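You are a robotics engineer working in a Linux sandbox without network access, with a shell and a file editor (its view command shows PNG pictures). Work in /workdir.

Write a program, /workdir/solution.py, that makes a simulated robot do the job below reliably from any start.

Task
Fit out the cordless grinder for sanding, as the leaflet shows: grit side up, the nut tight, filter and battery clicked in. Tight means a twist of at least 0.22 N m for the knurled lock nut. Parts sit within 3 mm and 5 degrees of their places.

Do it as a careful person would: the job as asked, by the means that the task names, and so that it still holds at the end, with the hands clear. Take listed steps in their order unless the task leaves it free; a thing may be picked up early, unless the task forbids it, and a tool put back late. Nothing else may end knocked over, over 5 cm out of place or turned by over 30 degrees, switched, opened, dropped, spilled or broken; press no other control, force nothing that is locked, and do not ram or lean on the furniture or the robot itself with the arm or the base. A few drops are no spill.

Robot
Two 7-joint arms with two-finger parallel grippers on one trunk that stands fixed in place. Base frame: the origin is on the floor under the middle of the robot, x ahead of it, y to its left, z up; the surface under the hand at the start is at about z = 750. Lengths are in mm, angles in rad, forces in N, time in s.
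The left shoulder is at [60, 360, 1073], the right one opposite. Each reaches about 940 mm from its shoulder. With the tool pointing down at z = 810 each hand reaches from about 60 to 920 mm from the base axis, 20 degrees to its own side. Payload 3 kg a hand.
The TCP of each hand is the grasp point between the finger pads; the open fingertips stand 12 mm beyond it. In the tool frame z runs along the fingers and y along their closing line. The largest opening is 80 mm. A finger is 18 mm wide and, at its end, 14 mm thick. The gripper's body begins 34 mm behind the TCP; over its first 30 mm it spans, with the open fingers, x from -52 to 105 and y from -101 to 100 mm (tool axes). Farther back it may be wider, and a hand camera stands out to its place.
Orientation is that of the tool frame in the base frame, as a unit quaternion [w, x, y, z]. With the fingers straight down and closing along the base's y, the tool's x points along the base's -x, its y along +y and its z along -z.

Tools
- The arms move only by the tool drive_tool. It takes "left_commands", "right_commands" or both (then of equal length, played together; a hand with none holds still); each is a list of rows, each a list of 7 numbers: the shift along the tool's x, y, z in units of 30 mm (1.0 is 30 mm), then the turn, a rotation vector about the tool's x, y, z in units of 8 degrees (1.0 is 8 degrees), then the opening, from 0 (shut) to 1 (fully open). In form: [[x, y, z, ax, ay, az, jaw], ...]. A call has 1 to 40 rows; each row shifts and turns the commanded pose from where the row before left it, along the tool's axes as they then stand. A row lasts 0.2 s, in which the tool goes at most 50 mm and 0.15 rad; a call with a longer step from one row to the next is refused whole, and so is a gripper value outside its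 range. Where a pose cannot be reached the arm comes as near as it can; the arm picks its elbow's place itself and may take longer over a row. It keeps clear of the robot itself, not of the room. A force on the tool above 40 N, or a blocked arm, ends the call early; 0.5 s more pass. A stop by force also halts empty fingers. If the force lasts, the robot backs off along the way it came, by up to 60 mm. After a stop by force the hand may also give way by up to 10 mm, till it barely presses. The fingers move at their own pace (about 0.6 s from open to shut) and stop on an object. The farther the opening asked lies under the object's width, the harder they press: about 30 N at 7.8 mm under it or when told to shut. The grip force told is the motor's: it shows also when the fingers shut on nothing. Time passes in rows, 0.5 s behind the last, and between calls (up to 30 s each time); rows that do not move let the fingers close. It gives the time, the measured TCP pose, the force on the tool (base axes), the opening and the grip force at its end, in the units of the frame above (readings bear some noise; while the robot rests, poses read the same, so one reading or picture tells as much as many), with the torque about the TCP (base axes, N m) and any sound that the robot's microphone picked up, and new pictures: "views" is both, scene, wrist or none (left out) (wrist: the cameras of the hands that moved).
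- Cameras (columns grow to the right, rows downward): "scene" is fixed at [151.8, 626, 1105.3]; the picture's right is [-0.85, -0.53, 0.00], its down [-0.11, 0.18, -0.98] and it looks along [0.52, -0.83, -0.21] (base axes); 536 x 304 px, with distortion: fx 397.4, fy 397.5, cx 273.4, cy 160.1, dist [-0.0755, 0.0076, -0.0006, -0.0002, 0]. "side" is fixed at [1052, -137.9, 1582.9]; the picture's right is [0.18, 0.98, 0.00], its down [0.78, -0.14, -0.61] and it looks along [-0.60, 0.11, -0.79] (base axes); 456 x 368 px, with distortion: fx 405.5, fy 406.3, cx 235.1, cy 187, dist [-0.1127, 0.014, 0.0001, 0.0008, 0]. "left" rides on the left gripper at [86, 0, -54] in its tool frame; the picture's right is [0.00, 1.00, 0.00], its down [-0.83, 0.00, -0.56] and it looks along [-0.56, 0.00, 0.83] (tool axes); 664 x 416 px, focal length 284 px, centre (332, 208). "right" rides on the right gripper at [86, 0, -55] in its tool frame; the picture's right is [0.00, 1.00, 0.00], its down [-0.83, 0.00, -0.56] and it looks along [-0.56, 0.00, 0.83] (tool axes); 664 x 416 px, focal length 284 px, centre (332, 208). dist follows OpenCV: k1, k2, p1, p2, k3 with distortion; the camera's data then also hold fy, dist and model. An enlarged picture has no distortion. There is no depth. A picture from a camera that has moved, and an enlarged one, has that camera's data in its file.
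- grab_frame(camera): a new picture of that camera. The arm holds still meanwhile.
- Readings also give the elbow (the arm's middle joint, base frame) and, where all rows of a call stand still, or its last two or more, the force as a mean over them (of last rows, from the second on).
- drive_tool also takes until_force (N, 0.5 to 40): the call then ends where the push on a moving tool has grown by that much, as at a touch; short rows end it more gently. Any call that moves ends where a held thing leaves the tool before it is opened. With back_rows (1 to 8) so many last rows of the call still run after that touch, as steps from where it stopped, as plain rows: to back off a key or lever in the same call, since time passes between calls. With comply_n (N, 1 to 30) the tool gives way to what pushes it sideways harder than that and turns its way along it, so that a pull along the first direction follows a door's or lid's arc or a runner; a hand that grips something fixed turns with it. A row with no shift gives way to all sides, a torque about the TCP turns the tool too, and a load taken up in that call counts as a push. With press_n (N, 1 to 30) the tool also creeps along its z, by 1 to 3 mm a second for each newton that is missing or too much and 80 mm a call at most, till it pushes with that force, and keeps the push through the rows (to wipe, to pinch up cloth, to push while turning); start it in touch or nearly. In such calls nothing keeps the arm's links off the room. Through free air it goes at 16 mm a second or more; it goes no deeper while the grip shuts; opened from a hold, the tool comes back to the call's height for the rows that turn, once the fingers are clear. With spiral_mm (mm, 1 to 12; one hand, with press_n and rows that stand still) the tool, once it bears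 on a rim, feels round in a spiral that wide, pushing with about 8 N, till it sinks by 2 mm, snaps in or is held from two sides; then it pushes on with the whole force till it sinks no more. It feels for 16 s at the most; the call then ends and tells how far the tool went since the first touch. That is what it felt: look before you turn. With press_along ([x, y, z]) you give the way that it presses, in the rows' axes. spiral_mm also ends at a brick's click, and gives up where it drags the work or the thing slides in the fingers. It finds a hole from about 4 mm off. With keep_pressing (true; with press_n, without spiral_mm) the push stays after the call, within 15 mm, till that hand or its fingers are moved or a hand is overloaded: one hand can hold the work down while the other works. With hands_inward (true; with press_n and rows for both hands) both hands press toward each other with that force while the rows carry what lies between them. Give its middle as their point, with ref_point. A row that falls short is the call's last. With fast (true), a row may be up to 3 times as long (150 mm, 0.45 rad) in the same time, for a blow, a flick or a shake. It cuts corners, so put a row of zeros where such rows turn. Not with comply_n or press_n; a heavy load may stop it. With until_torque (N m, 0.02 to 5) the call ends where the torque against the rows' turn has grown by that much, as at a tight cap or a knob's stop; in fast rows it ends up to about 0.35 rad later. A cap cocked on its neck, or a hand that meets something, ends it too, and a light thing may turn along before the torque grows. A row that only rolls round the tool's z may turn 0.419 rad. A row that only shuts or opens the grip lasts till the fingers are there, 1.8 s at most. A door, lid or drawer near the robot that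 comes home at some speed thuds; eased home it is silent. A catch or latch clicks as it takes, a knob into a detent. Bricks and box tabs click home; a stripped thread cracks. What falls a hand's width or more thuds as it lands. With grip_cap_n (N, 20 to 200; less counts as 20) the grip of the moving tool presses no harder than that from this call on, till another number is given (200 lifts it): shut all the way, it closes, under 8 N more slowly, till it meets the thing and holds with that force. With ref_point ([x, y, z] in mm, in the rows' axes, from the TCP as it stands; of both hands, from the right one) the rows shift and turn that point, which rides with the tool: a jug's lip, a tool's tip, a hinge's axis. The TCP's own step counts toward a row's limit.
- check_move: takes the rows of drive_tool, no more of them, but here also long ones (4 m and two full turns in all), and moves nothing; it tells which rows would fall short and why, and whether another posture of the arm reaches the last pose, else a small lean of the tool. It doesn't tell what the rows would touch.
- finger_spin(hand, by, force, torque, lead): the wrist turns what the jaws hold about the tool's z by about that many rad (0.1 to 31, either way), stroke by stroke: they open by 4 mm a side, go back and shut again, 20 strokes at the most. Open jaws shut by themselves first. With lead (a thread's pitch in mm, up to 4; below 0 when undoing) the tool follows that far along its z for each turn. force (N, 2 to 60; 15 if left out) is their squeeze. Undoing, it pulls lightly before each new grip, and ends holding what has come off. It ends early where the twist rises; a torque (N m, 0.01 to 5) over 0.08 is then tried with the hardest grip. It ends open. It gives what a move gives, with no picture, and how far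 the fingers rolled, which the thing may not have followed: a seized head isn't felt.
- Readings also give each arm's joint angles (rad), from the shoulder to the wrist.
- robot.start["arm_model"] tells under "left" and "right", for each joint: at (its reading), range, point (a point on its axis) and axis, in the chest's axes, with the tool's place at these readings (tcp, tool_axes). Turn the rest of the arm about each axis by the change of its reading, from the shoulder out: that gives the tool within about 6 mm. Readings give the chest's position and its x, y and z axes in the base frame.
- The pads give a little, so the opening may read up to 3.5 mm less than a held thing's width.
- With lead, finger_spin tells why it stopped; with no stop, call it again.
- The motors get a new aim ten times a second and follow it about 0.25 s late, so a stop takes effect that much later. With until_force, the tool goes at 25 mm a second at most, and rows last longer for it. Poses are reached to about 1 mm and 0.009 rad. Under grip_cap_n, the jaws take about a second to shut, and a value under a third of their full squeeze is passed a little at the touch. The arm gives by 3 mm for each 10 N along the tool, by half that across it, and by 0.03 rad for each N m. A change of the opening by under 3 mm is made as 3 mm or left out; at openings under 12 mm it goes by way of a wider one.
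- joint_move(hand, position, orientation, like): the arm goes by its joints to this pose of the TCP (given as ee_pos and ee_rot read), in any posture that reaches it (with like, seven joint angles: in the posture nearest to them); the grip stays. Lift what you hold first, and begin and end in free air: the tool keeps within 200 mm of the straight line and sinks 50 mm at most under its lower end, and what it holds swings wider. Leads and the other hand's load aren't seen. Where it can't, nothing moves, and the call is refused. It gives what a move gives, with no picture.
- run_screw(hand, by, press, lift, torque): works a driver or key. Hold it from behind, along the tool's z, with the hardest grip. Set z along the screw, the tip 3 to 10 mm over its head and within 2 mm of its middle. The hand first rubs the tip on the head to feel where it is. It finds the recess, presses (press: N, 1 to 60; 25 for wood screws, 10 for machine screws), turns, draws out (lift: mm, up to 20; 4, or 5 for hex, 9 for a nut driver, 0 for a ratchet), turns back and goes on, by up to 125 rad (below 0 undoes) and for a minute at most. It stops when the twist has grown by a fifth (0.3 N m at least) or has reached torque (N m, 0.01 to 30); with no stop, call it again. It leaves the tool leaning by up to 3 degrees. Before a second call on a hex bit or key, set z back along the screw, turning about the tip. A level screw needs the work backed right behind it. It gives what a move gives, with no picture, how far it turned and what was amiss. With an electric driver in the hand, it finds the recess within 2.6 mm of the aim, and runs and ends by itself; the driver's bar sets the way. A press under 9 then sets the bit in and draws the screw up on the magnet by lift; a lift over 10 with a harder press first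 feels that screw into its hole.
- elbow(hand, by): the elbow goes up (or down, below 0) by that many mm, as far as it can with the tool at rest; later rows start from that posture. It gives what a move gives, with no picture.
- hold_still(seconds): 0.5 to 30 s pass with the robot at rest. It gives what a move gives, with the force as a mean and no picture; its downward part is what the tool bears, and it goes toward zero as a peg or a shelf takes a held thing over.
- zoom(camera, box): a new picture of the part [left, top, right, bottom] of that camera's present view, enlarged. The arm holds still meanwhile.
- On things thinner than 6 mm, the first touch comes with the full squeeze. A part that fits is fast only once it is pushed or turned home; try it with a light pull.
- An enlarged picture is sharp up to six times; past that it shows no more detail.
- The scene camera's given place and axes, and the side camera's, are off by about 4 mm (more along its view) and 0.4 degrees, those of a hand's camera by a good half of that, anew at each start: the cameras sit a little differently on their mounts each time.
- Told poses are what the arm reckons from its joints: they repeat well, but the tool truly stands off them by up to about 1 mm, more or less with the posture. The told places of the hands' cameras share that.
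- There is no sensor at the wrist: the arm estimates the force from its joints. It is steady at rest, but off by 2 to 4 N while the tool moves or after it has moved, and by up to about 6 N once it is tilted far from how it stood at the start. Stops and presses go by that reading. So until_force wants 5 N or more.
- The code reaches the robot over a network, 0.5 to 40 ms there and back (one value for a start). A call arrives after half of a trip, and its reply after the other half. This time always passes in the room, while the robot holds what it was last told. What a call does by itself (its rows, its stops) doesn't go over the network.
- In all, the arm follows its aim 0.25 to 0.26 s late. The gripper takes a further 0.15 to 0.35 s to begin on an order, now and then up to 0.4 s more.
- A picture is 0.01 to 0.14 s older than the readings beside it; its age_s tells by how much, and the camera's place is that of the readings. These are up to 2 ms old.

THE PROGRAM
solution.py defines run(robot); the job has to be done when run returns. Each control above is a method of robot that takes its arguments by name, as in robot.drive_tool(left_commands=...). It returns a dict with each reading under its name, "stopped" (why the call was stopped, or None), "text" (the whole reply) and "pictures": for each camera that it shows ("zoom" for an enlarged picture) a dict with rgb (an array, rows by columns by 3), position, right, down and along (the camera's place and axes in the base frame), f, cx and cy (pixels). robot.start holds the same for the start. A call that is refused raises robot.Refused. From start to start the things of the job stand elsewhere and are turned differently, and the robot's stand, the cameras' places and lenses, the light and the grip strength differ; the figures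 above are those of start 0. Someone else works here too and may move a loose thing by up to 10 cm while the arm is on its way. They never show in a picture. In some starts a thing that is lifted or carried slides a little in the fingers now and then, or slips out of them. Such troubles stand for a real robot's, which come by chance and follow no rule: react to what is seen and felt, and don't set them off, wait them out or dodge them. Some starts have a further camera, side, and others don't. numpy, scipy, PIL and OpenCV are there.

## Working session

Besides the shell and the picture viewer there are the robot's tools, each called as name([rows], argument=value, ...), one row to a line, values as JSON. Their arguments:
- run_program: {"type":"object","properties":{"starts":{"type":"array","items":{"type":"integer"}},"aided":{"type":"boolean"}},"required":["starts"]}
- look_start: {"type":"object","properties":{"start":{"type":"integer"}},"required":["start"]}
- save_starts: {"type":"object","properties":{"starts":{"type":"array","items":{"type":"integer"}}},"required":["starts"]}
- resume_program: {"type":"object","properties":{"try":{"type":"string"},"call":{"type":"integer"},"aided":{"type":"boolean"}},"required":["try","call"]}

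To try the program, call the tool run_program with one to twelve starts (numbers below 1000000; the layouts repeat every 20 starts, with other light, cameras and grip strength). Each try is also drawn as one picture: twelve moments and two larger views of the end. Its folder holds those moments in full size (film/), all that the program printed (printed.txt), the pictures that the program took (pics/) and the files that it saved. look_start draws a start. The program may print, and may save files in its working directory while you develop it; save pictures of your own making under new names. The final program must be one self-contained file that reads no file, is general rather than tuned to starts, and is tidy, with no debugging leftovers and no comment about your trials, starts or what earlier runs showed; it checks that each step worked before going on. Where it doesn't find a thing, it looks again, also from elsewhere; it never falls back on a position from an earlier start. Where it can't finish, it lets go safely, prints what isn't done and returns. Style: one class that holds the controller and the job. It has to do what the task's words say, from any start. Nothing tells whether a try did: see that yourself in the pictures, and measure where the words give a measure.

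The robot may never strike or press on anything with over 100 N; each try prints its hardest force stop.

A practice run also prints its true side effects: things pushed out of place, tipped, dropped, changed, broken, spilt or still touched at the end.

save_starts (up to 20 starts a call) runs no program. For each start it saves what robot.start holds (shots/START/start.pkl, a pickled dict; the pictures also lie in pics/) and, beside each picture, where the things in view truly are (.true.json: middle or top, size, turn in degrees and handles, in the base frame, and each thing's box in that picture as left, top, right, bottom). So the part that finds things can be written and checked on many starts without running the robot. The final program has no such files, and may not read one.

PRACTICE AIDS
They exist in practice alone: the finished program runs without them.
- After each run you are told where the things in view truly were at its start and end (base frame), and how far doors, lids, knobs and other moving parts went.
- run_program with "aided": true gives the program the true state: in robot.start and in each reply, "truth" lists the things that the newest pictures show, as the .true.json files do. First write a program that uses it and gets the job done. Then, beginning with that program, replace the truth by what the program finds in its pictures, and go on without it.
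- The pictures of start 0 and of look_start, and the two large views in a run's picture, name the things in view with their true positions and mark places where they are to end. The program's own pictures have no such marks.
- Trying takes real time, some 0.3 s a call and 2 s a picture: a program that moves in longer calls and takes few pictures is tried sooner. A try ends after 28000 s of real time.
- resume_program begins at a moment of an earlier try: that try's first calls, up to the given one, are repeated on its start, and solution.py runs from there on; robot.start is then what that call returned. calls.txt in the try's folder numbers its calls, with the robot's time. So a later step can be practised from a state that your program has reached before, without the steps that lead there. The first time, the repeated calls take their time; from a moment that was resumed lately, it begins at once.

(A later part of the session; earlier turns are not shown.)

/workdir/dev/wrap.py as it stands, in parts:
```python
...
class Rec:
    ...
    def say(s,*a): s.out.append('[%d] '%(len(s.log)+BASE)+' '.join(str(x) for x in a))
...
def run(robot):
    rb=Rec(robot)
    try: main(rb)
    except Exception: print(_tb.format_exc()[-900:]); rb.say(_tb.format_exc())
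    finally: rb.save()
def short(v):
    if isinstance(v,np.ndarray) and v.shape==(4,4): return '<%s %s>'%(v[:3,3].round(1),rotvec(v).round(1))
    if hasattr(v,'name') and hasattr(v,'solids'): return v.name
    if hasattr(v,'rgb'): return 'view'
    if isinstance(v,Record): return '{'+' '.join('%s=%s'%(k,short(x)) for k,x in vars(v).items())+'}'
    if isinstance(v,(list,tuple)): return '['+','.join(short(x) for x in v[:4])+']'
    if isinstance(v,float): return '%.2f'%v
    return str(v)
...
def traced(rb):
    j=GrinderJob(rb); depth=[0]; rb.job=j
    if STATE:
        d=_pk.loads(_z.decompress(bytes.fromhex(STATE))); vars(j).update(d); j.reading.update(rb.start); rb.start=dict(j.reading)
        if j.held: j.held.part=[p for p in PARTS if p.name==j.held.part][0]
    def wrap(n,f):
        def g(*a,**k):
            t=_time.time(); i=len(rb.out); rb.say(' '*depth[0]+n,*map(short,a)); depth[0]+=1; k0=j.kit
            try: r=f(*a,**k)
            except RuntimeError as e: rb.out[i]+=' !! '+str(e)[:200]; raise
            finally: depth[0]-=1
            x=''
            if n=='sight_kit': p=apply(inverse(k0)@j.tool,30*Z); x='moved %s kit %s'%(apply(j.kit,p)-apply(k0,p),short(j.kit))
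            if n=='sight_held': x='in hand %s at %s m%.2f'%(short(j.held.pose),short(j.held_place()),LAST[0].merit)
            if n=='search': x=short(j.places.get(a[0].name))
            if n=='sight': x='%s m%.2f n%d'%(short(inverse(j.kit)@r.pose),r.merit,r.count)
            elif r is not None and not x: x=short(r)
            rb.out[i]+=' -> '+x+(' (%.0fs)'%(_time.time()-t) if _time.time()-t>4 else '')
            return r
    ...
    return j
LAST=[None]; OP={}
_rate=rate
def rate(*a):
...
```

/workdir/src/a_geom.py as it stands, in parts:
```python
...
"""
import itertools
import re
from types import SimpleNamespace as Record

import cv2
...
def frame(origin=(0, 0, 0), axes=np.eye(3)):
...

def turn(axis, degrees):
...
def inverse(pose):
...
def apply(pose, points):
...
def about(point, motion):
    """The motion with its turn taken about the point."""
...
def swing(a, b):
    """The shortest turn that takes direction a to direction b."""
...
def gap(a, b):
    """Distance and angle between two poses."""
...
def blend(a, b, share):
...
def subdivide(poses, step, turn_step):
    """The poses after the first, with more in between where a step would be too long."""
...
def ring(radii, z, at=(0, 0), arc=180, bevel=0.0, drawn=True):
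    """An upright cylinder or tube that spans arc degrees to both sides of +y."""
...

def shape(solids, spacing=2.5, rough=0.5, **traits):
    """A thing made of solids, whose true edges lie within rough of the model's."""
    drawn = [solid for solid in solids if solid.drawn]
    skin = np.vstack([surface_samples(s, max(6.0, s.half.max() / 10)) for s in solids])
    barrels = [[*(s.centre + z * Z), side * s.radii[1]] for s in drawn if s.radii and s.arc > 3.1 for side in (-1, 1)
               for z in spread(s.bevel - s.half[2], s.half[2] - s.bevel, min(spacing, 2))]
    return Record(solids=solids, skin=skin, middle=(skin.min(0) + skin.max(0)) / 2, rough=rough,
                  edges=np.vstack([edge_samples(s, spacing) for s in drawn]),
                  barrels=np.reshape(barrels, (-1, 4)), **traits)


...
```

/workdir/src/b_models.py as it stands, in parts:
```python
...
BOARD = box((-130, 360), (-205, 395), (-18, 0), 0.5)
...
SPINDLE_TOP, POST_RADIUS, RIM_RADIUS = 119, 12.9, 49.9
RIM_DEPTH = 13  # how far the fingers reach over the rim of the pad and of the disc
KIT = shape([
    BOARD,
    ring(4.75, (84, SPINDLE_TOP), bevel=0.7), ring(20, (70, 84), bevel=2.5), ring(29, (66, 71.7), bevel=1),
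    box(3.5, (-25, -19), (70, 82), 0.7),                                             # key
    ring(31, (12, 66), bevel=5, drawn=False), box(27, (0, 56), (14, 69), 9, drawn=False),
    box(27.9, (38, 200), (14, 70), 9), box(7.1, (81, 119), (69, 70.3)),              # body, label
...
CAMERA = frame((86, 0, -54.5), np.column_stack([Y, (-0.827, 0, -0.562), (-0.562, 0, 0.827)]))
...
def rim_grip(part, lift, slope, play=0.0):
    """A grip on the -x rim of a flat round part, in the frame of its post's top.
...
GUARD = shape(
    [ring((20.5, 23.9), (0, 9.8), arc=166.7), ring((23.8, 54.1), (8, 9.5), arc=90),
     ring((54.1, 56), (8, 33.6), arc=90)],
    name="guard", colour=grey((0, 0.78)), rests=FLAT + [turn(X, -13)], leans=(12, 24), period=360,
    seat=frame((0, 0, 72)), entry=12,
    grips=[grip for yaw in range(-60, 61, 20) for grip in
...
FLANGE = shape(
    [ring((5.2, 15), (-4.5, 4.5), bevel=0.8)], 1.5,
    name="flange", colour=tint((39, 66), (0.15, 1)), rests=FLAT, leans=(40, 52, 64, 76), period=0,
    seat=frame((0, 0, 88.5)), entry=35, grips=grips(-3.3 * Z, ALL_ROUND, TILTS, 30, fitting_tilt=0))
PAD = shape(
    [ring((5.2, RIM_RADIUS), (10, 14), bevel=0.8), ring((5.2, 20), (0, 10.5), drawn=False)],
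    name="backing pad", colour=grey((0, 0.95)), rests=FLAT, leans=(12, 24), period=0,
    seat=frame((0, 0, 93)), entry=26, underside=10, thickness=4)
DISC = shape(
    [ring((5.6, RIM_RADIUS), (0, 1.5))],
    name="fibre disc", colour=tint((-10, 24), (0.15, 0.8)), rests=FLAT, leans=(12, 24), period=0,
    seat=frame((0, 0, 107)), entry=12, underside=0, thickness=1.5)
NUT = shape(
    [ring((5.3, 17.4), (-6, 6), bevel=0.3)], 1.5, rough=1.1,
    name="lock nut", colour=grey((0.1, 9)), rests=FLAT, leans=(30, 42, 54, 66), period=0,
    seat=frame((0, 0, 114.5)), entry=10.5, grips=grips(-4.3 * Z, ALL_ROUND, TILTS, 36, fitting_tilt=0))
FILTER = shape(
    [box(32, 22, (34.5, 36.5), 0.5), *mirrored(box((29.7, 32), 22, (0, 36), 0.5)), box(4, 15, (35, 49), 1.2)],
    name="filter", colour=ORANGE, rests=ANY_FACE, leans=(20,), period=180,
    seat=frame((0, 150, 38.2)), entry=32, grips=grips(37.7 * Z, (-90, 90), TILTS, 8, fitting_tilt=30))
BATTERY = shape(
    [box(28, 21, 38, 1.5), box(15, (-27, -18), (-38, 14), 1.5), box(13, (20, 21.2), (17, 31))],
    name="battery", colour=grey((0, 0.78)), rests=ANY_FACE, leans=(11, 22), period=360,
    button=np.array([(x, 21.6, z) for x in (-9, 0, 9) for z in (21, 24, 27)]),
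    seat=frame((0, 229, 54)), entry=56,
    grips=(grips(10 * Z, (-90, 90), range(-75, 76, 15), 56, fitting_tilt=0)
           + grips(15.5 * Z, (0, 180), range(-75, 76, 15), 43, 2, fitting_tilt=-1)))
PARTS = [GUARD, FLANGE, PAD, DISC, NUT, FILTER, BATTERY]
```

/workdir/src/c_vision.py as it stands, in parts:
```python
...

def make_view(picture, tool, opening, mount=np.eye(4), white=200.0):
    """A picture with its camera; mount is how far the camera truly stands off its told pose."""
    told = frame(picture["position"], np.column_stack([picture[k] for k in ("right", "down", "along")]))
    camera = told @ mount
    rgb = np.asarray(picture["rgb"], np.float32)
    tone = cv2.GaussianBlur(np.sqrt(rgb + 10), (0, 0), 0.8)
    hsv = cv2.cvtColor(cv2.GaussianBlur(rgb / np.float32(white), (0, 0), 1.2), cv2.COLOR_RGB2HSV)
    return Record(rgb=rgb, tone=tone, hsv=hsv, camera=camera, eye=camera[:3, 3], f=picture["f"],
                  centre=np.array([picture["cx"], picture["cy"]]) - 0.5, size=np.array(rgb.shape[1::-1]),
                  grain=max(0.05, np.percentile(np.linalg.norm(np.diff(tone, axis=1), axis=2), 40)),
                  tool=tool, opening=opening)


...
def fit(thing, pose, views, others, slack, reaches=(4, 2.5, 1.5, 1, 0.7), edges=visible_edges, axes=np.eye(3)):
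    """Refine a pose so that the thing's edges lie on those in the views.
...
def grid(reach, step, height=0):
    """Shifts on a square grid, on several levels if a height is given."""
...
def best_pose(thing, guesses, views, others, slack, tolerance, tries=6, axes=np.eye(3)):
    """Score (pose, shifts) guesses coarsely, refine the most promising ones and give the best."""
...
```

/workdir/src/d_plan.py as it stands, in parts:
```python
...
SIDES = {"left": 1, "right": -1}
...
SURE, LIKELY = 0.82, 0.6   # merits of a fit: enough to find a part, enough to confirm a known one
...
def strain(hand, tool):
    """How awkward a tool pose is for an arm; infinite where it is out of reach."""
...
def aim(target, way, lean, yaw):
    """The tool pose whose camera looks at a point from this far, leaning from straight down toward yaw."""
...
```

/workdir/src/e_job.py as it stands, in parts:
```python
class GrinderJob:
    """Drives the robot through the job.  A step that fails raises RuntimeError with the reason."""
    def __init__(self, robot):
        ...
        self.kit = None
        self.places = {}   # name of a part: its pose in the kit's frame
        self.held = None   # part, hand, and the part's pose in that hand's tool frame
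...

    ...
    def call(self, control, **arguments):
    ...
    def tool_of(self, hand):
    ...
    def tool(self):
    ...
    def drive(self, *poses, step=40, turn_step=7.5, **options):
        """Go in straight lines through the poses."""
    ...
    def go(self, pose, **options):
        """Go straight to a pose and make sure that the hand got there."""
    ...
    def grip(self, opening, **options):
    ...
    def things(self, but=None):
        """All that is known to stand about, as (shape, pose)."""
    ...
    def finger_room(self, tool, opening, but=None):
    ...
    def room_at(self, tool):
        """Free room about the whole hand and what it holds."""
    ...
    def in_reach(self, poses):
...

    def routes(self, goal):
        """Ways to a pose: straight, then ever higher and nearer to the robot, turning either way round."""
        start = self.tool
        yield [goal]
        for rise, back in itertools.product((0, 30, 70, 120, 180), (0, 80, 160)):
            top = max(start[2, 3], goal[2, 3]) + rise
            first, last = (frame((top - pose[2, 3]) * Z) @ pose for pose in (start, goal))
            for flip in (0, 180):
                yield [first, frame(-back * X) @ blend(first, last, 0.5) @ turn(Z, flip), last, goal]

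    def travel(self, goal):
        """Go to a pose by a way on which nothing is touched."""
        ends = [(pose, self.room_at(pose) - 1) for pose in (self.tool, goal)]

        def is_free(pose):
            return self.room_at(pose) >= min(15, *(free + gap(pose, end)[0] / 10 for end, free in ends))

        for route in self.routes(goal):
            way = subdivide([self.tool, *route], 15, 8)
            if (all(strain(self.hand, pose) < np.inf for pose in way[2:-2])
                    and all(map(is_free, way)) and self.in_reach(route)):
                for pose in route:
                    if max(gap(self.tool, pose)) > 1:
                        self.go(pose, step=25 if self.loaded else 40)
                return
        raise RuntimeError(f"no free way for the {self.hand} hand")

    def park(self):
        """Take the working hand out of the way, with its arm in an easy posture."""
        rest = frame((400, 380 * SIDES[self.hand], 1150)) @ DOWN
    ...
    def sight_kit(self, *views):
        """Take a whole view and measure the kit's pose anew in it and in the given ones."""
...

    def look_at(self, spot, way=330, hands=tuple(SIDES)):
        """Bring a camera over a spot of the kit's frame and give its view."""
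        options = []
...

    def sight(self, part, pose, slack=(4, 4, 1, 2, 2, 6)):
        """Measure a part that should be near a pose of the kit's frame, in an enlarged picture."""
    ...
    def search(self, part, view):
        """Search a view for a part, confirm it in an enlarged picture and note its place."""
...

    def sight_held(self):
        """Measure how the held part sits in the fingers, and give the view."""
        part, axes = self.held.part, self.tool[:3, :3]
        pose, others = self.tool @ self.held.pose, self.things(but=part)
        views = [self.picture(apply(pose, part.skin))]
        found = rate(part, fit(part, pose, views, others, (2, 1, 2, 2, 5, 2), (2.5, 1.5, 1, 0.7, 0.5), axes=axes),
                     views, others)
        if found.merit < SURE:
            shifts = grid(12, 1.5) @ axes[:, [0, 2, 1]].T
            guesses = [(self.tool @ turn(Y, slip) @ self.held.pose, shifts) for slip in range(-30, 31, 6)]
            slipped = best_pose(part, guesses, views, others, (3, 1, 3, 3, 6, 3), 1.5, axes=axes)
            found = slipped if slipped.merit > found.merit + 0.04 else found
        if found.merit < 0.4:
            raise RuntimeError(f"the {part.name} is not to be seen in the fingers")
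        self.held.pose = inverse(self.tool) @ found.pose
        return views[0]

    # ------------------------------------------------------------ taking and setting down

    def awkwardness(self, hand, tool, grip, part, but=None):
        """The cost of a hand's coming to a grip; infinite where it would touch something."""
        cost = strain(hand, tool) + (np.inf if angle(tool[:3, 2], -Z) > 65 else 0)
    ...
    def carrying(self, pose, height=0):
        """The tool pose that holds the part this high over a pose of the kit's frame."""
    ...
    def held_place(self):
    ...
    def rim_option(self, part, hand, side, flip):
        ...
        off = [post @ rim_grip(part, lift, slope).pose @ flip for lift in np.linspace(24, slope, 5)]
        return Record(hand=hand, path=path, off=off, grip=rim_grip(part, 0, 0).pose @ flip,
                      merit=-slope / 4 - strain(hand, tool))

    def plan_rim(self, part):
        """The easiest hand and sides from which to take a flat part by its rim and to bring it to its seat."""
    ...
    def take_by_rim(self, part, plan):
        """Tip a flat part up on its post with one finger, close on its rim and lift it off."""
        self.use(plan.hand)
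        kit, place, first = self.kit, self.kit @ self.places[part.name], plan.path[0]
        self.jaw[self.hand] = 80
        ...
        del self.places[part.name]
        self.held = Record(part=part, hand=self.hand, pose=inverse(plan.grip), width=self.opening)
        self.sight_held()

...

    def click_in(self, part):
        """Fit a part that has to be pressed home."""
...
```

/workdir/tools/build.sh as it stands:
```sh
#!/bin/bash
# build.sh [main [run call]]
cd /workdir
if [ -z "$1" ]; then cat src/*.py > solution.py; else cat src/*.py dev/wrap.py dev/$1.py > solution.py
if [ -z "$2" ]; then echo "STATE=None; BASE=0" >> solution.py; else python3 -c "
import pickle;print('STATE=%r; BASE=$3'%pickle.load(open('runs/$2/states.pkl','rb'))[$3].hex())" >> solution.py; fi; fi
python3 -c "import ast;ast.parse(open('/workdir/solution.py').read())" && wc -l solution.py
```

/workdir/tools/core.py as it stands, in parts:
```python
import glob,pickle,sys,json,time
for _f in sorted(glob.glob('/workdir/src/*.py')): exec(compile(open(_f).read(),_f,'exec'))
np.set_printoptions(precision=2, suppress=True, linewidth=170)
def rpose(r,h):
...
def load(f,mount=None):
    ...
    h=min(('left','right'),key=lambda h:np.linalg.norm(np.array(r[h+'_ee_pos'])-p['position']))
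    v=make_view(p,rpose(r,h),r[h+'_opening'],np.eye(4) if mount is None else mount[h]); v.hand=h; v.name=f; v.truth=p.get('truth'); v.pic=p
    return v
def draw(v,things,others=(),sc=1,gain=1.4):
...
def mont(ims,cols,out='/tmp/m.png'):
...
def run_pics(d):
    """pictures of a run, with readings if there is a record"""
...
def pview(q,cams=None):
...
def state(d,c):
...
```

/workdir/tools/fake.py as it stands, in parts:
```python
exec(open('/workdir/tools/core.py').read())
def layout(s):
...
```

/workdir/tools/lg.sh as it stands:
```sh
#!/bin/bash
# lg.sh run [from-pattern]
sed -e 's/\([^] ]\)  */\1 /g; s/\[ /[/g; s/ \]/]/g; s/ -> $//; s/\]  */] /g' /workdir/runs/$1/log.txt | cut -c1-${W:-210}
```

View /tmp/m.png

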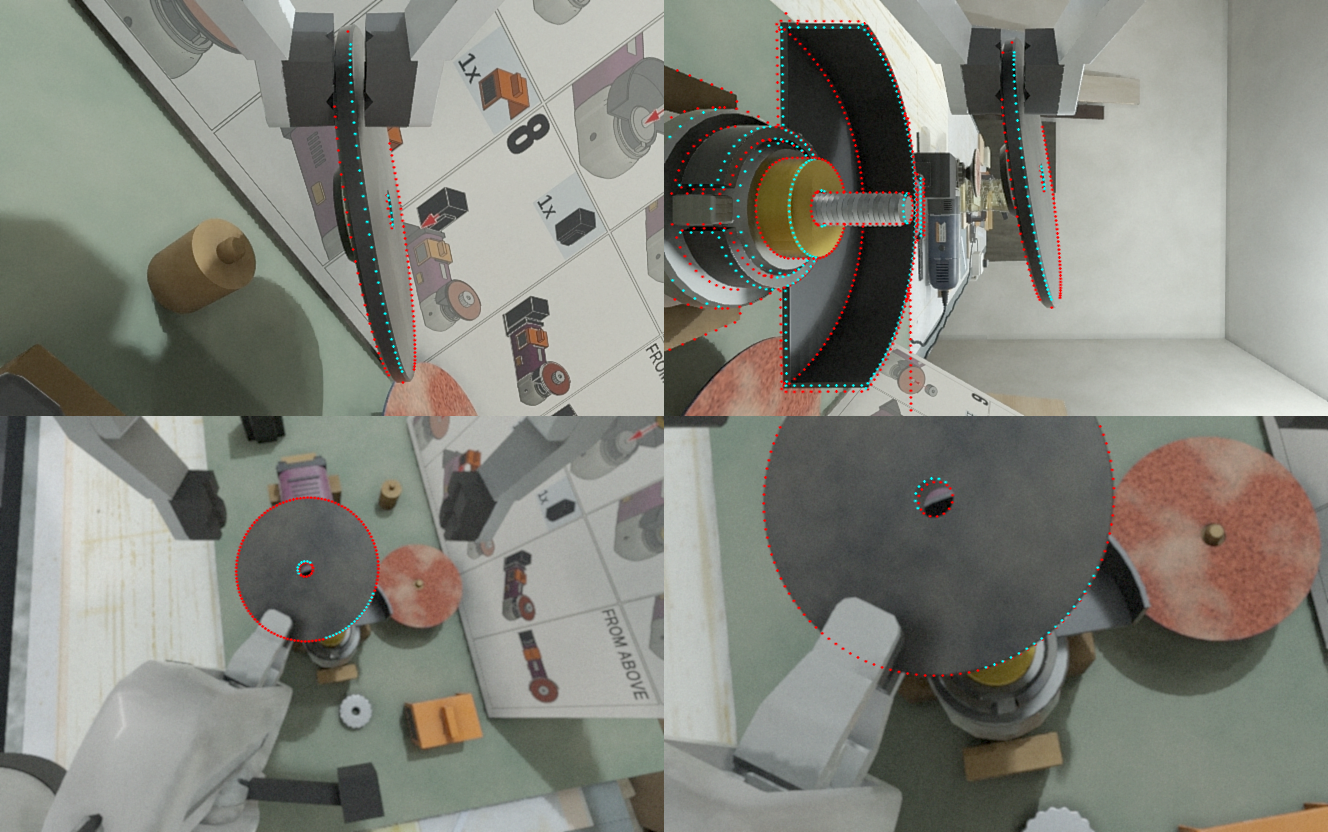

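```bash
cd /workdir && cat > tools/ed.py <<'E'
def sub(f,a,b,n=1):
    f='/workdir/'+f; s=open(f).read(); assert a in s,(f,a); open(f,'w').write(s.replace(a,b,n))
def method(name,text,f='src/e_job.py'):
    """replace a method or function (up to the next def or rule at the same indent)"""
    import re
    f='/workdir/'+f; s=open(f).read()
    m=re.search(r'^( *)def %s\('%name,s,re.M); assert m,name; ind=m.group(1)
    e=re.compile(r'\n\n+(?=%s\S)'%(' {0,%d}'%len(ind))).search(s,m.end())
    open(f,'w').write(s[:m.start()]+text.strip('\n')+(s[e.start():] if e else '\n\n\n') if text.strip() else s[:m.start()]+s[e.end():])
E
python3 - <<'E'
exec(open('/workdir/tools/ed.py').read())
sub('src/b_models.py','KIT = shape([\n    BOARD,\n    ring(4.75, (84, SPINDLE_TOP), bevel=0.7), ring(20','SPINDLE = shape([ring(4.75, (84, SPINDLE_TOP), bevel=0.7)], spacing=0.8, rough=0.3)\nKIT = shape([\n    BOARD, *SPINDLE.solids, ring(20')
method('routes','''
    def routes(self, goal):
        """Ways to a pose: straight, then ever higher and nearer to the robot, then turning the other way round."""
        start = self.tool
        yield [goal]
        flips = (0, 180) if gap(start, goal)[1] > 100 else (0,)
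        for flip, back, rise in itertools.product(flips, (0, 80, 160), (0, 30, 70, 120, 180)):
            top = max(start[2, 3], goal[2, 3]) + rise
            first, last = (frame((top - pose[2, 3]) * Z) @ pose for pose in (start, goal))
            yield [first, frame(-back * X) @ blend(first, last, 0.5) @ turn(Z, flip), last, goal]
''')
sub('src/e_job.py','''    def look_at(''','''    def sight_spindle(self, view, slack=(1.5, 1.5, 0.2)):
        """Shift the kit's pose to where a view shows the spindle: the grinder has play in its cradle."""
        found = fit(SPINDLE, self.kit, [view], self.things(but=KIT), (*slack, 0.01, 0.01, 0.01), (2, 1.2, 0.8, 0.5))
        if found.support > 0.5 and found.count > 20:
            self.kit = found.pose

    def look_at(''')
method('sight_held','''
    def sight_held(self):
        """Measure how the held part sits in the fingers, and give the view of the hand that holds it."""
        part, axes = self.held.part, self.tool[:3, :3]
        pose, others = self.tool @ self.held.pose, self.things(but=part)
        views = [self.picture(apply(pose, part.skin))]
        if self.watch is not None:
            views.append(self.picture(apply(pose, part.skin), self.other, self.kit @ inverse(self.watch)))
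        found = rate(part, fit(part, pose, views, others, (2, 1, 2, 2, 5, 2), (2.5, 1.5, 1, 0.7, 0.5), axes=axes),
                     views, others)
        if found.merit < SURE:
            slips = [turn(X, a / 2) if part in SHEETS else turn(Y, a) for a in range(-30, 31, 5)]
            shifts = grid(12, 1.5) @ axes[:, [0, 2, 1]].T
            guesses = [(self.tool @ slip @ self.held.pose, shifts) for slip in slips]
            slipped = best_pose(part, guesses, views, others, (3, 1, 3, 3, 6, 3), 1.5, axes=axes)
            found = slipped if slipped.merit > found.merit + 0.04 else found
        if found.merit < 0.4:
            raise RuntimeError(f"the {part.name} is not to be seen in the fingers")
        self.held.pose = inverse(self.tool) @ found.pose
        return views[0]
''')
method('picture','''
    def picture(self, around=None, hand=None, offset=np.eye(4)):
        """A view from a hand, the working one if none is named, enlarged around the points if any are given."""
        hand = hand or self.hand
        if around is None:
            picture = self.call("grab_frame", camera=hand)["pictures"][hand]
        else:
            size, f = self.lenses[hand]
            local = apply(inverse(self.tool_of(hand) @ CAMERA), around)
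            pixels = np.clip(f * local[:, :2] / np.maximum(local[:, 2:], 20) + size / 2, 0, size)
            half = size / 2 * np.clip(((np.ptp(pixels, axis=0) + 40) / size).max(), 0.2, 1)
            middle = np.clip((pixels.min(0) + pixels.max(0)) / 2, half, size - half)
            corners = np.r_[middle - half, middle + half].round().astype(int).tolist()
            picture = self.call("zoom", camera=hand, box=corners)["pictures"]["zoom"]
        return make_view(picture, self.tool_of(hand), self.reading[hand + "_opening"], offset, **self.cameras[hand])
''')
sub('src/c_vision.py','''def make_view(picture, tool, opening, mount=np.eye(4), white=200.0):
    """A picture with its camera; mount is how far the camera truly stands off its told pose."""''','''def make_view(picture, tool, opening, offset=np.eye(4), mount=np.eye(4), white=200.0):
    """A picture with its camera; offset and mount are how far the arm and the camera stand off their told poses."""''')
sub('src/c_vision.py','camera = told @ mount','camera = offset @ told @ mount')
sub('src/b_models.py','PARTS = [GUARD, FLANGE, PAD, DISC, NUT, FILTER, BATTERY]','PARTS, SHEETS = [GUARD, FLANGE, PAD, DISC, NUT, FILTER, BATTERY], [PAD, DISC]')
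sub('src/a_geom.py','from types import SimpleNamespace as Record\n','')
sub('src/a_geom.py','import re\n','')
sub('src/a_geom.py','import itertools\n','import itertools\nfrom types import SimpleNamespace as Record\n')
sub('src/e_job.py','if part in SHEETS else','if part.by_rim else')
sub('src/b_models.py','PARTS, SHEETS = [GUARD, FLANGE, PAD, DISC, NUT, FILTER, BATTERY], [PAD, DISC]','PARTS = [GUARD, FLANGE, PAD, DISC, NUT, FILTER, BATTERY]')
sub('src/a_geom.py','def shape(solids, spacing=2.5, rough=0.5, **traits):','def shape(solids, spacing=2.5, rough=0.5, by_rim=False, **traits):')
sub('src/a_geom.py','rough=rough,','rough=rough, by_rim=by_rim,')
sub('src/b_models.py','underside=10','by_rim=True, underside=10'); sub('src/b_models.py','underside=0','by_rim=True, underside=0')
sub('src/e_job.py','''        self.places = {}   #''','''        self.watch = None  # the kit's pose as the other hand's camera sees it, while that looks on
        self.places = {}   #''')
sub('src/e_job.py','''        self.held = Record(part=part, hand=self.hand, pose=inverse(plan.grip), width=self.opening)
''','''        wedged = min((rim_grip(part, 0, skew) for skew in range(45)), key=lambda grip: abs(grip.width - self.opening))
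        self.held = Record(part=part, hand=self.hand, pose=inverse(wedged.pose @ plan.flip), width=self.opening)
''')
sub('src/e_job.py','grip=rim_grip(part, 0, 0).pose @ flip,\n                      merit','flip=flip, merit')
sub('src/e_job.py','kit, place, first = self.kit, self.kit','place, first = self.kit')
sub('src/e_job.py','''    def click_in(self, part):''','''    def watch_spindle(self):
        """Let the other hand's camera look down on the spindle."""
        self.hand = self.other
        self.jaw[self.hand] = 80
        self.travel(aim(apply(self.kit, SPINDLE_TOP * Z), 240, 12, -80 * SIDES[self.hand]))
        self.sight_kit()
        self.sight_spindle(self.picture(apply(self.kit, SPINDLE.skin)))
        self.hand, self.watch = self.other, self.kit

    def settle(self, pose, height=0):
        """Nudge the hand till the held part stands closely over a pose."""
        for _ in range(8):
            self.go(self.carrying(pose, height), step=4, turn_step=3)
            if np.linalg.norm((self.held_place() - pose)[:2, 3]) < 0.35:
                return

    def thread_on(self, part, seat):
        """Bring the pad or the disc down over the spindle and draw the fingers off its rim."""
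        self.watch_spindle()
        for slant in np.arange(0, 16, 0.5):
            pose = frame(RIM_RADIUS * np.sin(np.radians(slant)) * Z) @ seat @ frame(slant / 30 * X) @ turn(Y, slant)
            if self.finger_room(self.carrying(pose), self.opening + 2) > 0:
                break
        over = SPINDLE_TOP - pose[2, 3] + 3
        self.travel(self.carrying(pose, over + 12))
        self.sight_spindle(self.picture(apply(self.kit, SPINDLE.skin)), (1.5, 1.5, 1.5))
        for _ in range(2):
            self.sight_held()
            self.settle(pose, over)
        self.sight_held()
        self.drive(self.carrying(pose, max(over - 8, 0)), step=1, until_force=7)
        self.sight_held()
        self.drive(self.carrying(pose, 0 if slant else 2), step=1, until_force=7)
        self.sight_held()
        self.places[part.name], self.held = seat, None
        self.grip(self.opening + 4)
        self.go(frame(-30 * (self.kit @ seat)[:3, 0]) @ self.tool, step=3)
        self.watch = None

    def click_in(self, part):''')
sub('dev/wrap.py',"if n=='sight_kit':","if n in('sight_kit','sight_spindle'):")
sub('dev/wrap.py',"x='moved %s kit %s'%(apply(j.kit,p)-apply(k0,p),short(j.kit))","x='moved %s kit %s s%.2f n%d'%(apply(j.kit,p)-apply(k0,p),short(j.kit),FIT[0].support,FIT[0].count)")
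sub('dev/wrap.py',"LAST=[None]; OP={}","LAST=[None]; OP={}; FIT=[None]\n_fit=fit\ndef fit(*a,**k):\n    FIT[0]=_fit(*a,**k); return FIT[0]")
sub('dev/wrap.py',"    if isinstance(v,Record): return","    if hasattr(v,'path'): return '{%s %s %s}'%(v.hand,short(v.path[-1].pose),short(v.target))\n    if isinstance(v,Record): return")
sub('dev/wrap.py',"            if n=='search':","            if n=='settle': x='%d calls, at %s'%(len(rb.log)-c0,short(j.held_place()))\n            if n=='search':")
sub('dev/wrap.py',"k0=j.kit","k0=j.kit; c0=len(rb.log)")
sub('dev/wrap.py',"j=GrinderJob(rb); depth","rb.start={'pictures':{},**rb.start}; j=GrinderJob(rb); depth")
sub('tools/core.py',"v=make_view(p,rpose(r,h),r[h+'_opening'],np.eye(4) if","v=make_view(p,rpose(r,h),r[h+'_opening'],np.eye(4),np.eye(4) if")
E
cat > dev/m_e.py <<'E'
def main(rb):
    j=traced(rb)
    for p in (PAD,DISC):
        if p.name in j.fitted: continue
        plan=j.plan_rim(p); j.take_by_rim(p,plan); j.thread_on(p,plan.target); j.fitted.append(p.name)
        j.hand=j.other; j.sight(p,p.seat); j.sight(GUARD,GUARD.seat); j.park(); j.hand=j.other
E
tools/build.sh m_e 013_start13 94; sed -n 93,95p runs/013_start13/calls.txt
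```

```text
1361 solution.py
93 95.8 s grab_frame
94 95.9 s zoom
95 102.5 s check_move
```

resume_program(try="013_start13", call=94, aided=true)

```text
start 13: the program ran to its end; ended at 126 s after 22 calls; force stops 0; side effects: sg pad is still touched; picture: runs/014_start13/film.png
truly, at the start (base frame, mm): disc guard middle [710.0, 247.0, 785.0], turned -90.0 degrees; brass inner flange middle [438.0, -175.0, 754.0], turned 7.0 degrees; rubber backing pad middle [715.0, 100.0, 803.0], turned -90.0 degrees; red fibre disc middle [715.0, -35.0, 805.0], turned -90.0 degrees; knurled lock nut middle [620.0, -162.0, 774.0], turned -69.0 degrees; orange dust filter middle [710.0, -185.0, 792.0], turned -90.0 degrees; battery pack middle [565.0, 247.0, 806.0], turned -90.0 degrees; used sanding disc middle [535.0, 505.0, 851.0], turned -90.0 degrees; grinder pad middle [535.0, 505.0, 844.0], turned to 0.0 degrees (shut 0.0, open 360.0); cordless grinder middle [604.0, 29.0, 833.0], turned -90.0 degrees; angle grinder middle [656.0, 505.0, 786.0], turned 180.0 degrees; flat file middle [605.0, 425.0, 752.0], turned 3.0 degrees; grinder switch middle [633.0, 539.0, 780.0], slid to 0.0 (shut 0.0, open 11.0); cut-off glue bottle middle [575.0, 655.0, 885.0], turned -90.0 degrees; laminate chip middle [720.0, -300.0, 751.0], turned 50.0 degrees; grinder kit board middle [720.0, 15.0, 785.0], turned -90.0 degrees
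truly, at the end (base frame, mm): disc guard middle [605.0, -62.0, 857.0], turned -90.0 degrees; brass inner flange middle [605.0, -80.0, 856.0], turned -6.0 degrees; rubber backing pad middle [721.0, 86.0, 845.0], turned -89.0 degrees; red fibre disc middle [715.0, -35.0, 805.0], turned -90.0 degrees; knurled lock nut middle [620.0, -162.0, 774.0], turned -69.0 degrees; orange dust filter middle [710.0, -185.0, 793.0], turned -90.0 degrees; battery pack middle [565.0, 247.0, 806.0], turned -90.0 degrees; grinder kit board middle [720.0, 15.0, 785.0], turned -90.0 degrees; cordless grinder middle [604.0, 30.0, 833.0], turned -90.0 degrees; grinder leaflet middle [866.0, 15.0, 901.0], turned -90.0 degrees; flat file middle [605.0, 425.0, 752.0], turned 3.0 degrees; laminate chip middle [720.0, -300.0, 751.0], turned 50.0 degrees; angle grinder middle [656.0, 505.0, 786.0], turned 180.0 degrees; laminate chip middle [390.0, -265.0, 751.0], turned -30.0 degrees; used sanding disc middle [535.0, 505.0, 851.0], turned -90.0 degrees; grinder pad middle [535.0, 505.0, 844.0], turned to 0.0 degrees (shut 0.0, open 360.0)
truly, parts that move: grinder pad turns from 0 (shut) to 360 (open) degrees: 0 at the start, 0 to 0 on the way, 0 at the end; grinder switch slides from 0 (shut) to 11 (open) mm: 0 at the start, 0 to 0 on the way, 0 at the end
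Traceback (most recent call last):
  File "solution.py", line 1292, in run
    try: main(rb)
         ~~~~^^^^
  File "solution.py", line 1359, in main
    plan=j.plan_rim(p); j.take_by_rim(p,plan); j.thread_on(p,plan.target); j.fitted.append(p.name)
                                               ~~~~~~~~~~~^^^^^^^^^^^^^^^
  File "solution.py", line 1318, in g
    try: r=f(*a,**k)
           ~^^^^^^^^
  File "solution.py", line 1235, in thread_on
    self.travel(self.carrying(pose, over + 12))
    ~~~~~~~~~~~^^^^^^^^^^^^^^^^^^^^^^^^^^^^^^^^
  File "solution.py", line 1318, in g
    try: r=f(*a,**k)
           ~^^^^^^^^
  File "solution.py", line 853, in travel
    raise RuntimeError(f"no free way for the {self.hand} hand")
RuntimeError: no free way for the left hand
```

```bash
cd /workdir && W=170 tools/lg.sh $(ls runs | tail -1) | grep -v "travel" | tail -75
```

```text
[94] plan_rim backing pad -> {left <[698.3 135. 831.5] [-33.4 150.5 -70.3]> <[0. 0. 93.] [0. 0. 25.]>} (6s)
[94] take_by_rim backing pad {left <[698.3 135. 831.5] [-33.4 150.5 -70.3]> <[0. 0. 93.] [0. 0. 25.]>} -> (35s)
[96] * left [40.9 119.2 141.9] F [0. -0.4 0.4] o 80.0 
[98] sight_kit -> moved [-0.05 -0.42 0.1] kit <[604.8 -80. 767.8] [0.1 -0.1 0.]> s0.87 n153
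[99] sight backing pad <[109.9 179.9 28.3] [0. 0. 0.]> -> <[110.4 180.2 27.8] [0.1 -0. 0.1]> m0.95 n192
[101] * left [82.1 239.5 81.6] F [-0.2 -0.4 0.1] o 34.0 
[103] * left {'until_force': 9} [93.5 215.3 45.8] F [-1.4 -0.3 0.8] o 34.0 
[104] * left [94.8 214.7 45.6] F [-1.9 -0.8 1.] o 27.9 
[105] * left [93. 217.2 50.3] F [0.4 -0.7 -0.4] o 22.0 
[106] * left [93.5 217.3 54.5] F [-3.4 2.9 0.] o 17.7 
[107] * left [94.2 214.8 58.1] F [0.1 0.4 0.2] o 14.6 
[108] * left [93.9 215.9 63.] F [-1.2 0.5 -0.5] o 11.6 
[109] * left [94.1 215.2 64.] F [-0.8 -1.1 2.2] o 6.8 
[111] sight_held -> in hand <[2.3 1.9 46.3] [78.6 -78.9 61.2]> at <[111.2 172.6 74.5] [14.6 24.5 -64.3]> m0.91
[112] thread_on backing pad <[0. 0. 93.] [0. 0. 25.]> !! no free way for the left hand
[112] watch_spindle -> (5s)
[114] * right [1.9 9.4 270.6] F [-1.9 -0.2 -3.6] o 80.0 
[114] sight_kit -> moved [0.88 -0.25 -0.04] kit <[605.4 -80.1 767.8] [0.1 -0. -0.1]> s0.74 n516
[116] sight_spindle view -> moved [0.04 0.2 0.] kit <[605.5 -79.9 767.8] [0.1 -0. -0.1]> s0.77 n45
[116] Traceback (most recent call last):
  File "solution.py", line 1292, in run
    try: main(rb)
         ~~~~^^^^
  File "solution.py", line 1359, in main
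    plan=j.plan_rim(p); j.take_by_rim(p,plan); j.thread_on(p,plan.target); j.fitted.append(p.name)
                                               ~~~~~~~~~~~^^^^^^^^^^^^^^^
  File "solution.py", line 1318, in g
    try: r=f(*a,**k)
           ~^^^^^^^^
  File "solution.py", line 1235, in thread_on
    ~~~~~~~~~~~^^^^^^^^^^^^^^^^^^^^^^^^^^^^^^^^
  File "solution.py", line 1318, in g
    try: r=f(*a,**k)
           ~^^^^^^^^
    raise RuntimeError(f"no free way for the {self.hand} hand")
RuntimeError: no free way for the left hand

[116] real 47 s, in calls 39
```

```bash
cd /workdir && python3 - <<'E'
exec(open('/workdir/tools/ed.py').read())
sub('src/e_job.py','''        self.watch_spindle()
        for slant''','''        for slant''')
sub('src/e_job.py','''        self.travel(self.carrying(pose, over + 12))
''','''        self.travel(self.carrying(frame(-65 * seat[:3, 0]) @ pose, over + 12))
        self.watch_spindle()
        self.travel(self.carrying(pose, over + 12))
''')
sub('src/e_job.py','240, 12, -80','270, 12, -80')
sub('dev/wrap.py',"print(_tb.format_exc()[-900:]); rb.say(_tb.format_exc())","print(_tb.format_exc()[-100:]); rb.say('TRACE',[(f.name,f.lineno) for f in _tb.extract_tb(__import__('sys').exc_info()[2]) if f.name!='g'],_tb.format_exc().splitlines()[-1])")
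E
tools/build.sh m_e 014_start13 112; head -2 runs/014_start13/calls.txt; tail -6 runs/014_start13/calls.txt; tools/build.sh m_e 013_start13 94
```

```text
1362 solution.py
1 1.6 s drive_tool
2 1.6 s grab_frame
111 122.9 s drive_tool
112 122.9 s zoom
113 123.5 s check_move
114 126.3 s drive_tool
115 126.4 s grab_frame
116 126.5 s zoom
1362 solution.py
```

resume_program(try="013_start13", call=94, aided=true)

```text
start 13: the program ran to its end; ended at 126 s after 27 calls; force stops 0; side effects: sg pad is still touched; picture: runs/015_start13/film.png
truly, at the start (base frame, mm): disc guard middle [710.0, 247.0, 785.0], turned -90.0 degrees; brass inner flange middle [438.0, -175.0, 754.0], turned 7.0 degrees; rubber backing pad middle [715.0, 100.0, 803.0], turned -90.0 degrees; red fibre disc middle [715.0, -35.0, 805.0], turned -90.0 degrees; knurled lock nut middle [620.0, -162.0, 774.0], turned -69.0 degrees; orange dust filter middle [710.0, -185.0, 792.0], turned -90.0 degrees; battery pack middle [565.0, 247.0, 806.0], turned -90.0 degrees; used sanding disc middle [535.0, 505.0, 851.0], turned -90.0 degrees; grinder pad middle [535.0, 505.0, 844.0], turned to 0.0 degrees (shut 0.0, open 360.0); cordless grinder middle [604.0, 29.0, 833.0], turned -90.0 degrees; angle grinder middle [656.0, 505.0, 786.0], turned 180.0 degrees; flat file middle [605.0, 425.0, 752.0], turned 3.0 degrees; grinder switch middle [633.0, 539.0, 780.0], slid to 0.0 (shut 0.0, open 11.0); cut-off glue bottle middle [575.0, 655.0, 885.0], turned -90.0 degrees; laminate chip middle [720.0, -300.0, 751.0], turned 50.0 degrees; grinder kit board middle [720.0, 15.0, 785.0], turned -90.0 degrees
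truly, at the end (base frame, mm): disc guard middle [605.0, -62.0, 857.0], turned -90.0 degrees; brass inner flange middle [605.0, -80.0, 856.0], turned -6.0 degrees; rubber backing pad middle [720.0, 87.0, 846.0], turned -90.0 degrees; red fibre disc middle [715.0, -35.0, 805.0], turned -90.0 degrees; knurled lock nut middle [620.0, -162.0, 774.0], turned -69.0 degrees; orange dust filter middle [710.0, -185.0, 793.0], turned -90.0 degrees; battery pack middle [565.0, 247.0, 806.0], turned -90.0 degrees; grinder kit board middle [720.0, 15.0, 785.0], turned -90.0 degrees; cordless grinder middle [604.0, 30.0, 833.0], turned -90.0 degrees; grinder leaflet middle [866.0, 15.0, 901.0], turned -90.0 degrees; flat file middle [605.0, 425.0, 752.0], turned 3.0 degrees; angle grinder middle [656.0, 505.0, 786.0], turned 180.0 degrees; laminate chip middle [390.0, -265.0, 751.0], turned -30.0 degrees; used sanding disc middle [535.0, 505.0, 851.0], turned -90.0 degrees; grinder pad middle [535.0, 505.0, 844.0], turned to 0.0 degrees (shut 0.0, open 360.0); grinder switch middle [633.0, 539.0, 780.0], slid to 0.0 (shut 0.0, open 11.0)
truly, parts that move: grinder pad turns from 0 (shut) to 360 (open) degrees: 0 at the start, 0 to 0 on the way, 0 at the end; grinder switch slides from 0 (shut) to 11 (open) mm: 0 at the start, 0 to 0 on the way, 0 at the end
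e RuntimeError(f"no free way for the {self.hand} hand")
RuntimeError: no free way for the left hand
```

```bash
cd /workdir && W=170 tools/lg.sh $(ls runs | tail -1) | grep -v "travel" | tail -n +13
```

```text
[109] * left [95.8 215. 63.6] F [-1. 0.4 1.9] o 7.0 
[111] sight_held -> in hand <[1.6 1.4 49.5] [79.1 -79.2 61.]> at <[113.4 170.8 72.5] [13.9 24.1 -64.1]> m0.70
[112] thread_on backing pad <[0. 0. 93.] [0. 0. 25.]> !! no free way for the left hand
[113] CHECK left hand would fall short: row 3, 4 (row 3: joint 5, 6 at its end (1 is at the shoulder); short by 64.0 mm and 0.332 rad; another posture of the arm reaches 
[114] CHECK left hand would fall short: row 3, 4 (row 3: joint 5, 6 at its end (1 is at the shoulder); short by 66.0 mm and 0.349 rad; another posture of the arm reaches 
[115] CHECK left hand would fall short: row 3, 4 (row 3: joint 5, 6 at its end (1 is at the shoulder); short by 70.0 mm and 0.367 rad; another posture of the arm reaches 
[116] CHECK left hand would fall short: row 3, 4 (row 3: joint 5, 6 at its end (1 is at the shoulder); short by 52.0 mm and 0.349 rad; another posture of the arm reaches 
[117] CHECK left hand would fall short: row 3, 4 (row 3: joint 5, 6 at its end (1 is at the shoulder); short by 54.0 mm and 0.349 rad; another posture of the arm reaches 
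[118] CHECK left hand would fall short: row 3, 4 (row 3: joint 5, 6 at its end (1 is at the shoulder); short by 57.0 mm and 0.367 rad; another posture of the arm reaches 
[119] CHECK left hand would fall short: row 3, 4 (row 3: joint 5, 6 at its end (1 is at the shoulder); short by 58.0 mm and 0.349 rad; another posture of the arm reaches 
[120] CHECK left hand would fall short: row 3, 4 (row 3: joint 5, 6 at its end (1 is at the shoulder); short by 59.0 mm and 0.349 rad; another posture of the arm reaches 
[121] CHECK left hand would fall short: row 3, 4 (row 3: joint 5, 6 at its end (1 is at the shoulder); short by 63.0 mm and 0.384 rad; another posture of the arm reaches 
[121] real 50 s, in calls 39
```

```bash
cd /workdir && python3 - <<'E'
exec(open('/workdir/tools/ed.py').read())
method('routes','''
    def routes(self, goal):
        """Groups of ever higher ways to a pose.

        On the later ones the fingers point down halfway, which keeps the wrist off its stops.
        """
        start = self.tool
        yield [[goal]]
        halfway = blend(start, goal, 0.5)
        upright = about(halfway[:3, 3], swing(halfway[:3, 2], -Z)) @ halfway
        for middle, back in itertools.product((halfway, upright, upright @ turn(Z, 180)), (0, 80, 160)):
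            tops = max(start[2, 3], goal[2, 3]) + np.array([0, 30, 70, 120, 180])
            yield [[frame((top - pose[2, 3]) * Z) @ pose for pose in (start, frame(-back * X) @ middle, goal)] + [goal]
                   for top in tops]
''')
method('travel','''
    def travel(self, goal):
        """Go to a pose by a way on which nothing is touched."""
        ends = [(pose, self.room_at(pose) - 1) for pose in (self.tool, goal)]

        def is_free(route):
            way = subdivide([self.tool, *route], 15, 8)
            return all(strain(self.hand, pose) < np.inf for pose in way[2:-2]) and all(
                self.room_at(pose) >= min(15, *(free + gap(pose, end)[0] / 10 for end, free in ends)) for pose in way)

        for group in self.routes(goal):
            route = next(filter(is_free, group), None)
            if route and self.in_reach(route):
                for pose in route:
                    if max(gap(self.tool, pose)) > 1:
                        self.go(pose, step=25 if self.loaded else 40)
                return
        raise RuntimeError(f"no free way for the {self.hand} hand")
''')
sub('dev/wrap.py',"            if n=='search':","            if n=='travel': x='%d calls j %s e %s'%(len(rb.log)-c0,np.round(j.reading[j.hand+'_joint angles'],1),np.round(j.reading[j.hand+'_elbow']))\n            if n=='search':")
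E
cat > dev/m_e.py <<'E'
def main(rb):
    j=traced(rb)
    for p in (PAD,DISC):
        if p.name in j.fitted: continue
        if j.held: target=p.seat@turn(Z,25)
        else: plan=j.plan_rim(p); j.take_by_rim(p,plan); target=plan.target
        j.thread_on(p,target); j.fitted.append(p.name)
        j.hand=j.other; j.sight(p,p.seat); j.sight(GUARD,GUARD.seat); j.park(); j.hand=j.other
E
tools/build.sh m_e 015_start13 112
cat > /tmp/a.py <<'E'
exec(open('/workdir/tools/core.py').read())
ims=[]
for d in('runs/014_start13','runs/015_start13'):
    q=[q for q in run_pics(d) if q.call==18][0]; s=state(d,112); v=pview(q,s.cameras)
    ims.append(draw(v,[(PAD,v.tool@s.held.pose)]))
mont(ims,2)
E
python3 /tmp/a.py
```

```text
1370 solution.py
```

View /tmp/m.png

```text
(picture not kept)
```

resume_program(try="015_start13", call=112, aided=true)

```text
start 13: the program ran to its end; ended at 195 s after 57 calls; force stops 0; side effects: sg disc is still touched; picture: runs/016_start13/film.png
truly, at the start (base frame, mm): disc guard middle [710.0, 247.0, 785.0], turned -90.0 degrees; brass inner flange middle [438.0, -175.0, 754.0], turned 7.0 degrees; rubber backing pad middle [715.0, 100.0, 803.0], turned -90.0 degrees; red fibre disc middle [715.0, -35.0, 805.0], turned -90.0 degrees; knurled lock nut middle [620.0, -162.0, 774.0], turned -69.0 degrees; orange dust filter middle [710.0, -185.0, 792.0], turned -90.0 degrees; battery pack middle [565.0, 247.0, 806.0], turned -90.0 degrees; used sanding disc middle [535.0, 505.0, 851.0], turned -90.0 degrees; grinder pad middle [535.0, 505.0, 844.0], turned to 0.0 degrees (shut 0.0, open 360.0); cordless grinder middle [604.0, 29.0, 833.0], turned -90.0 degrees; angle grinder middle [656.0, 505.0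, 786.0], turned 180.0 degrees; flat file middle [605.0, 425.0, 752.0], turned 3.0 degrees; grinder switch middle [633.0, 539.0, 780.0], slid to 0.0 (shut 0.0, open 11.0); cut-off glue bottle middle [575.0, 655.0, 885.0], turned -90.0 degrees; laminate chip middle [720.0, -300.0, 751.0], turned 50.0 degrees; grinder kit board middle [720.0, 15.0, 785.0], turned -90.0 degrees
truly, at the end (base frame, mm): disc guard middle [605.0, -62.0, 857.0], turned -90.0 degrees; brass inner flange middle [605.0, -80.0, 856.0], turned -6.0 degrees; rubber backing pad middle [604.0, -80.0, 868.0], turned 3.0 degrees; red fibre disc middle [713.0, -40.0, 842.0], turned -80.0 degrees; knurled lock nut middle [620.0, -162.0, 774.0], turned -69.0 degrees; orange dust filter middle [710.0, -185.0, 793.0], turned -90.0 degrees; battery pack middle [565.0, 247.0, 806.0], turned -90.0 degrees; grinder kit board middle [720.0, 15.0, 785.0], turned -90.0 degrees; cordless grinder middle [604.0, 30.0, 832.0], turned -90.0 degrees; grinder leaflet middle [866.0, 15.0, 901.0], turned -90.0 degrees; laminate chip middle [720.0, -300.0, 751.0], turned 50.0 degrees; laminate chip middle [390.0, -265.0, 751.0], turned -30.0 degrees
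truly, parts that move: grinder pad turns from 0 (shut) to 360 (open) degrees: 0 at the start, 0 to 0 on the way, 0 at the end; grinder switch slides from 0 (shut) to 11 (open) mm: 0 at the start, 0 to 0 on the way, 0 at the end
e} is not to be seen in the fingers")
RuntimeError: the fibre disc is not to be seen in the fingers
```

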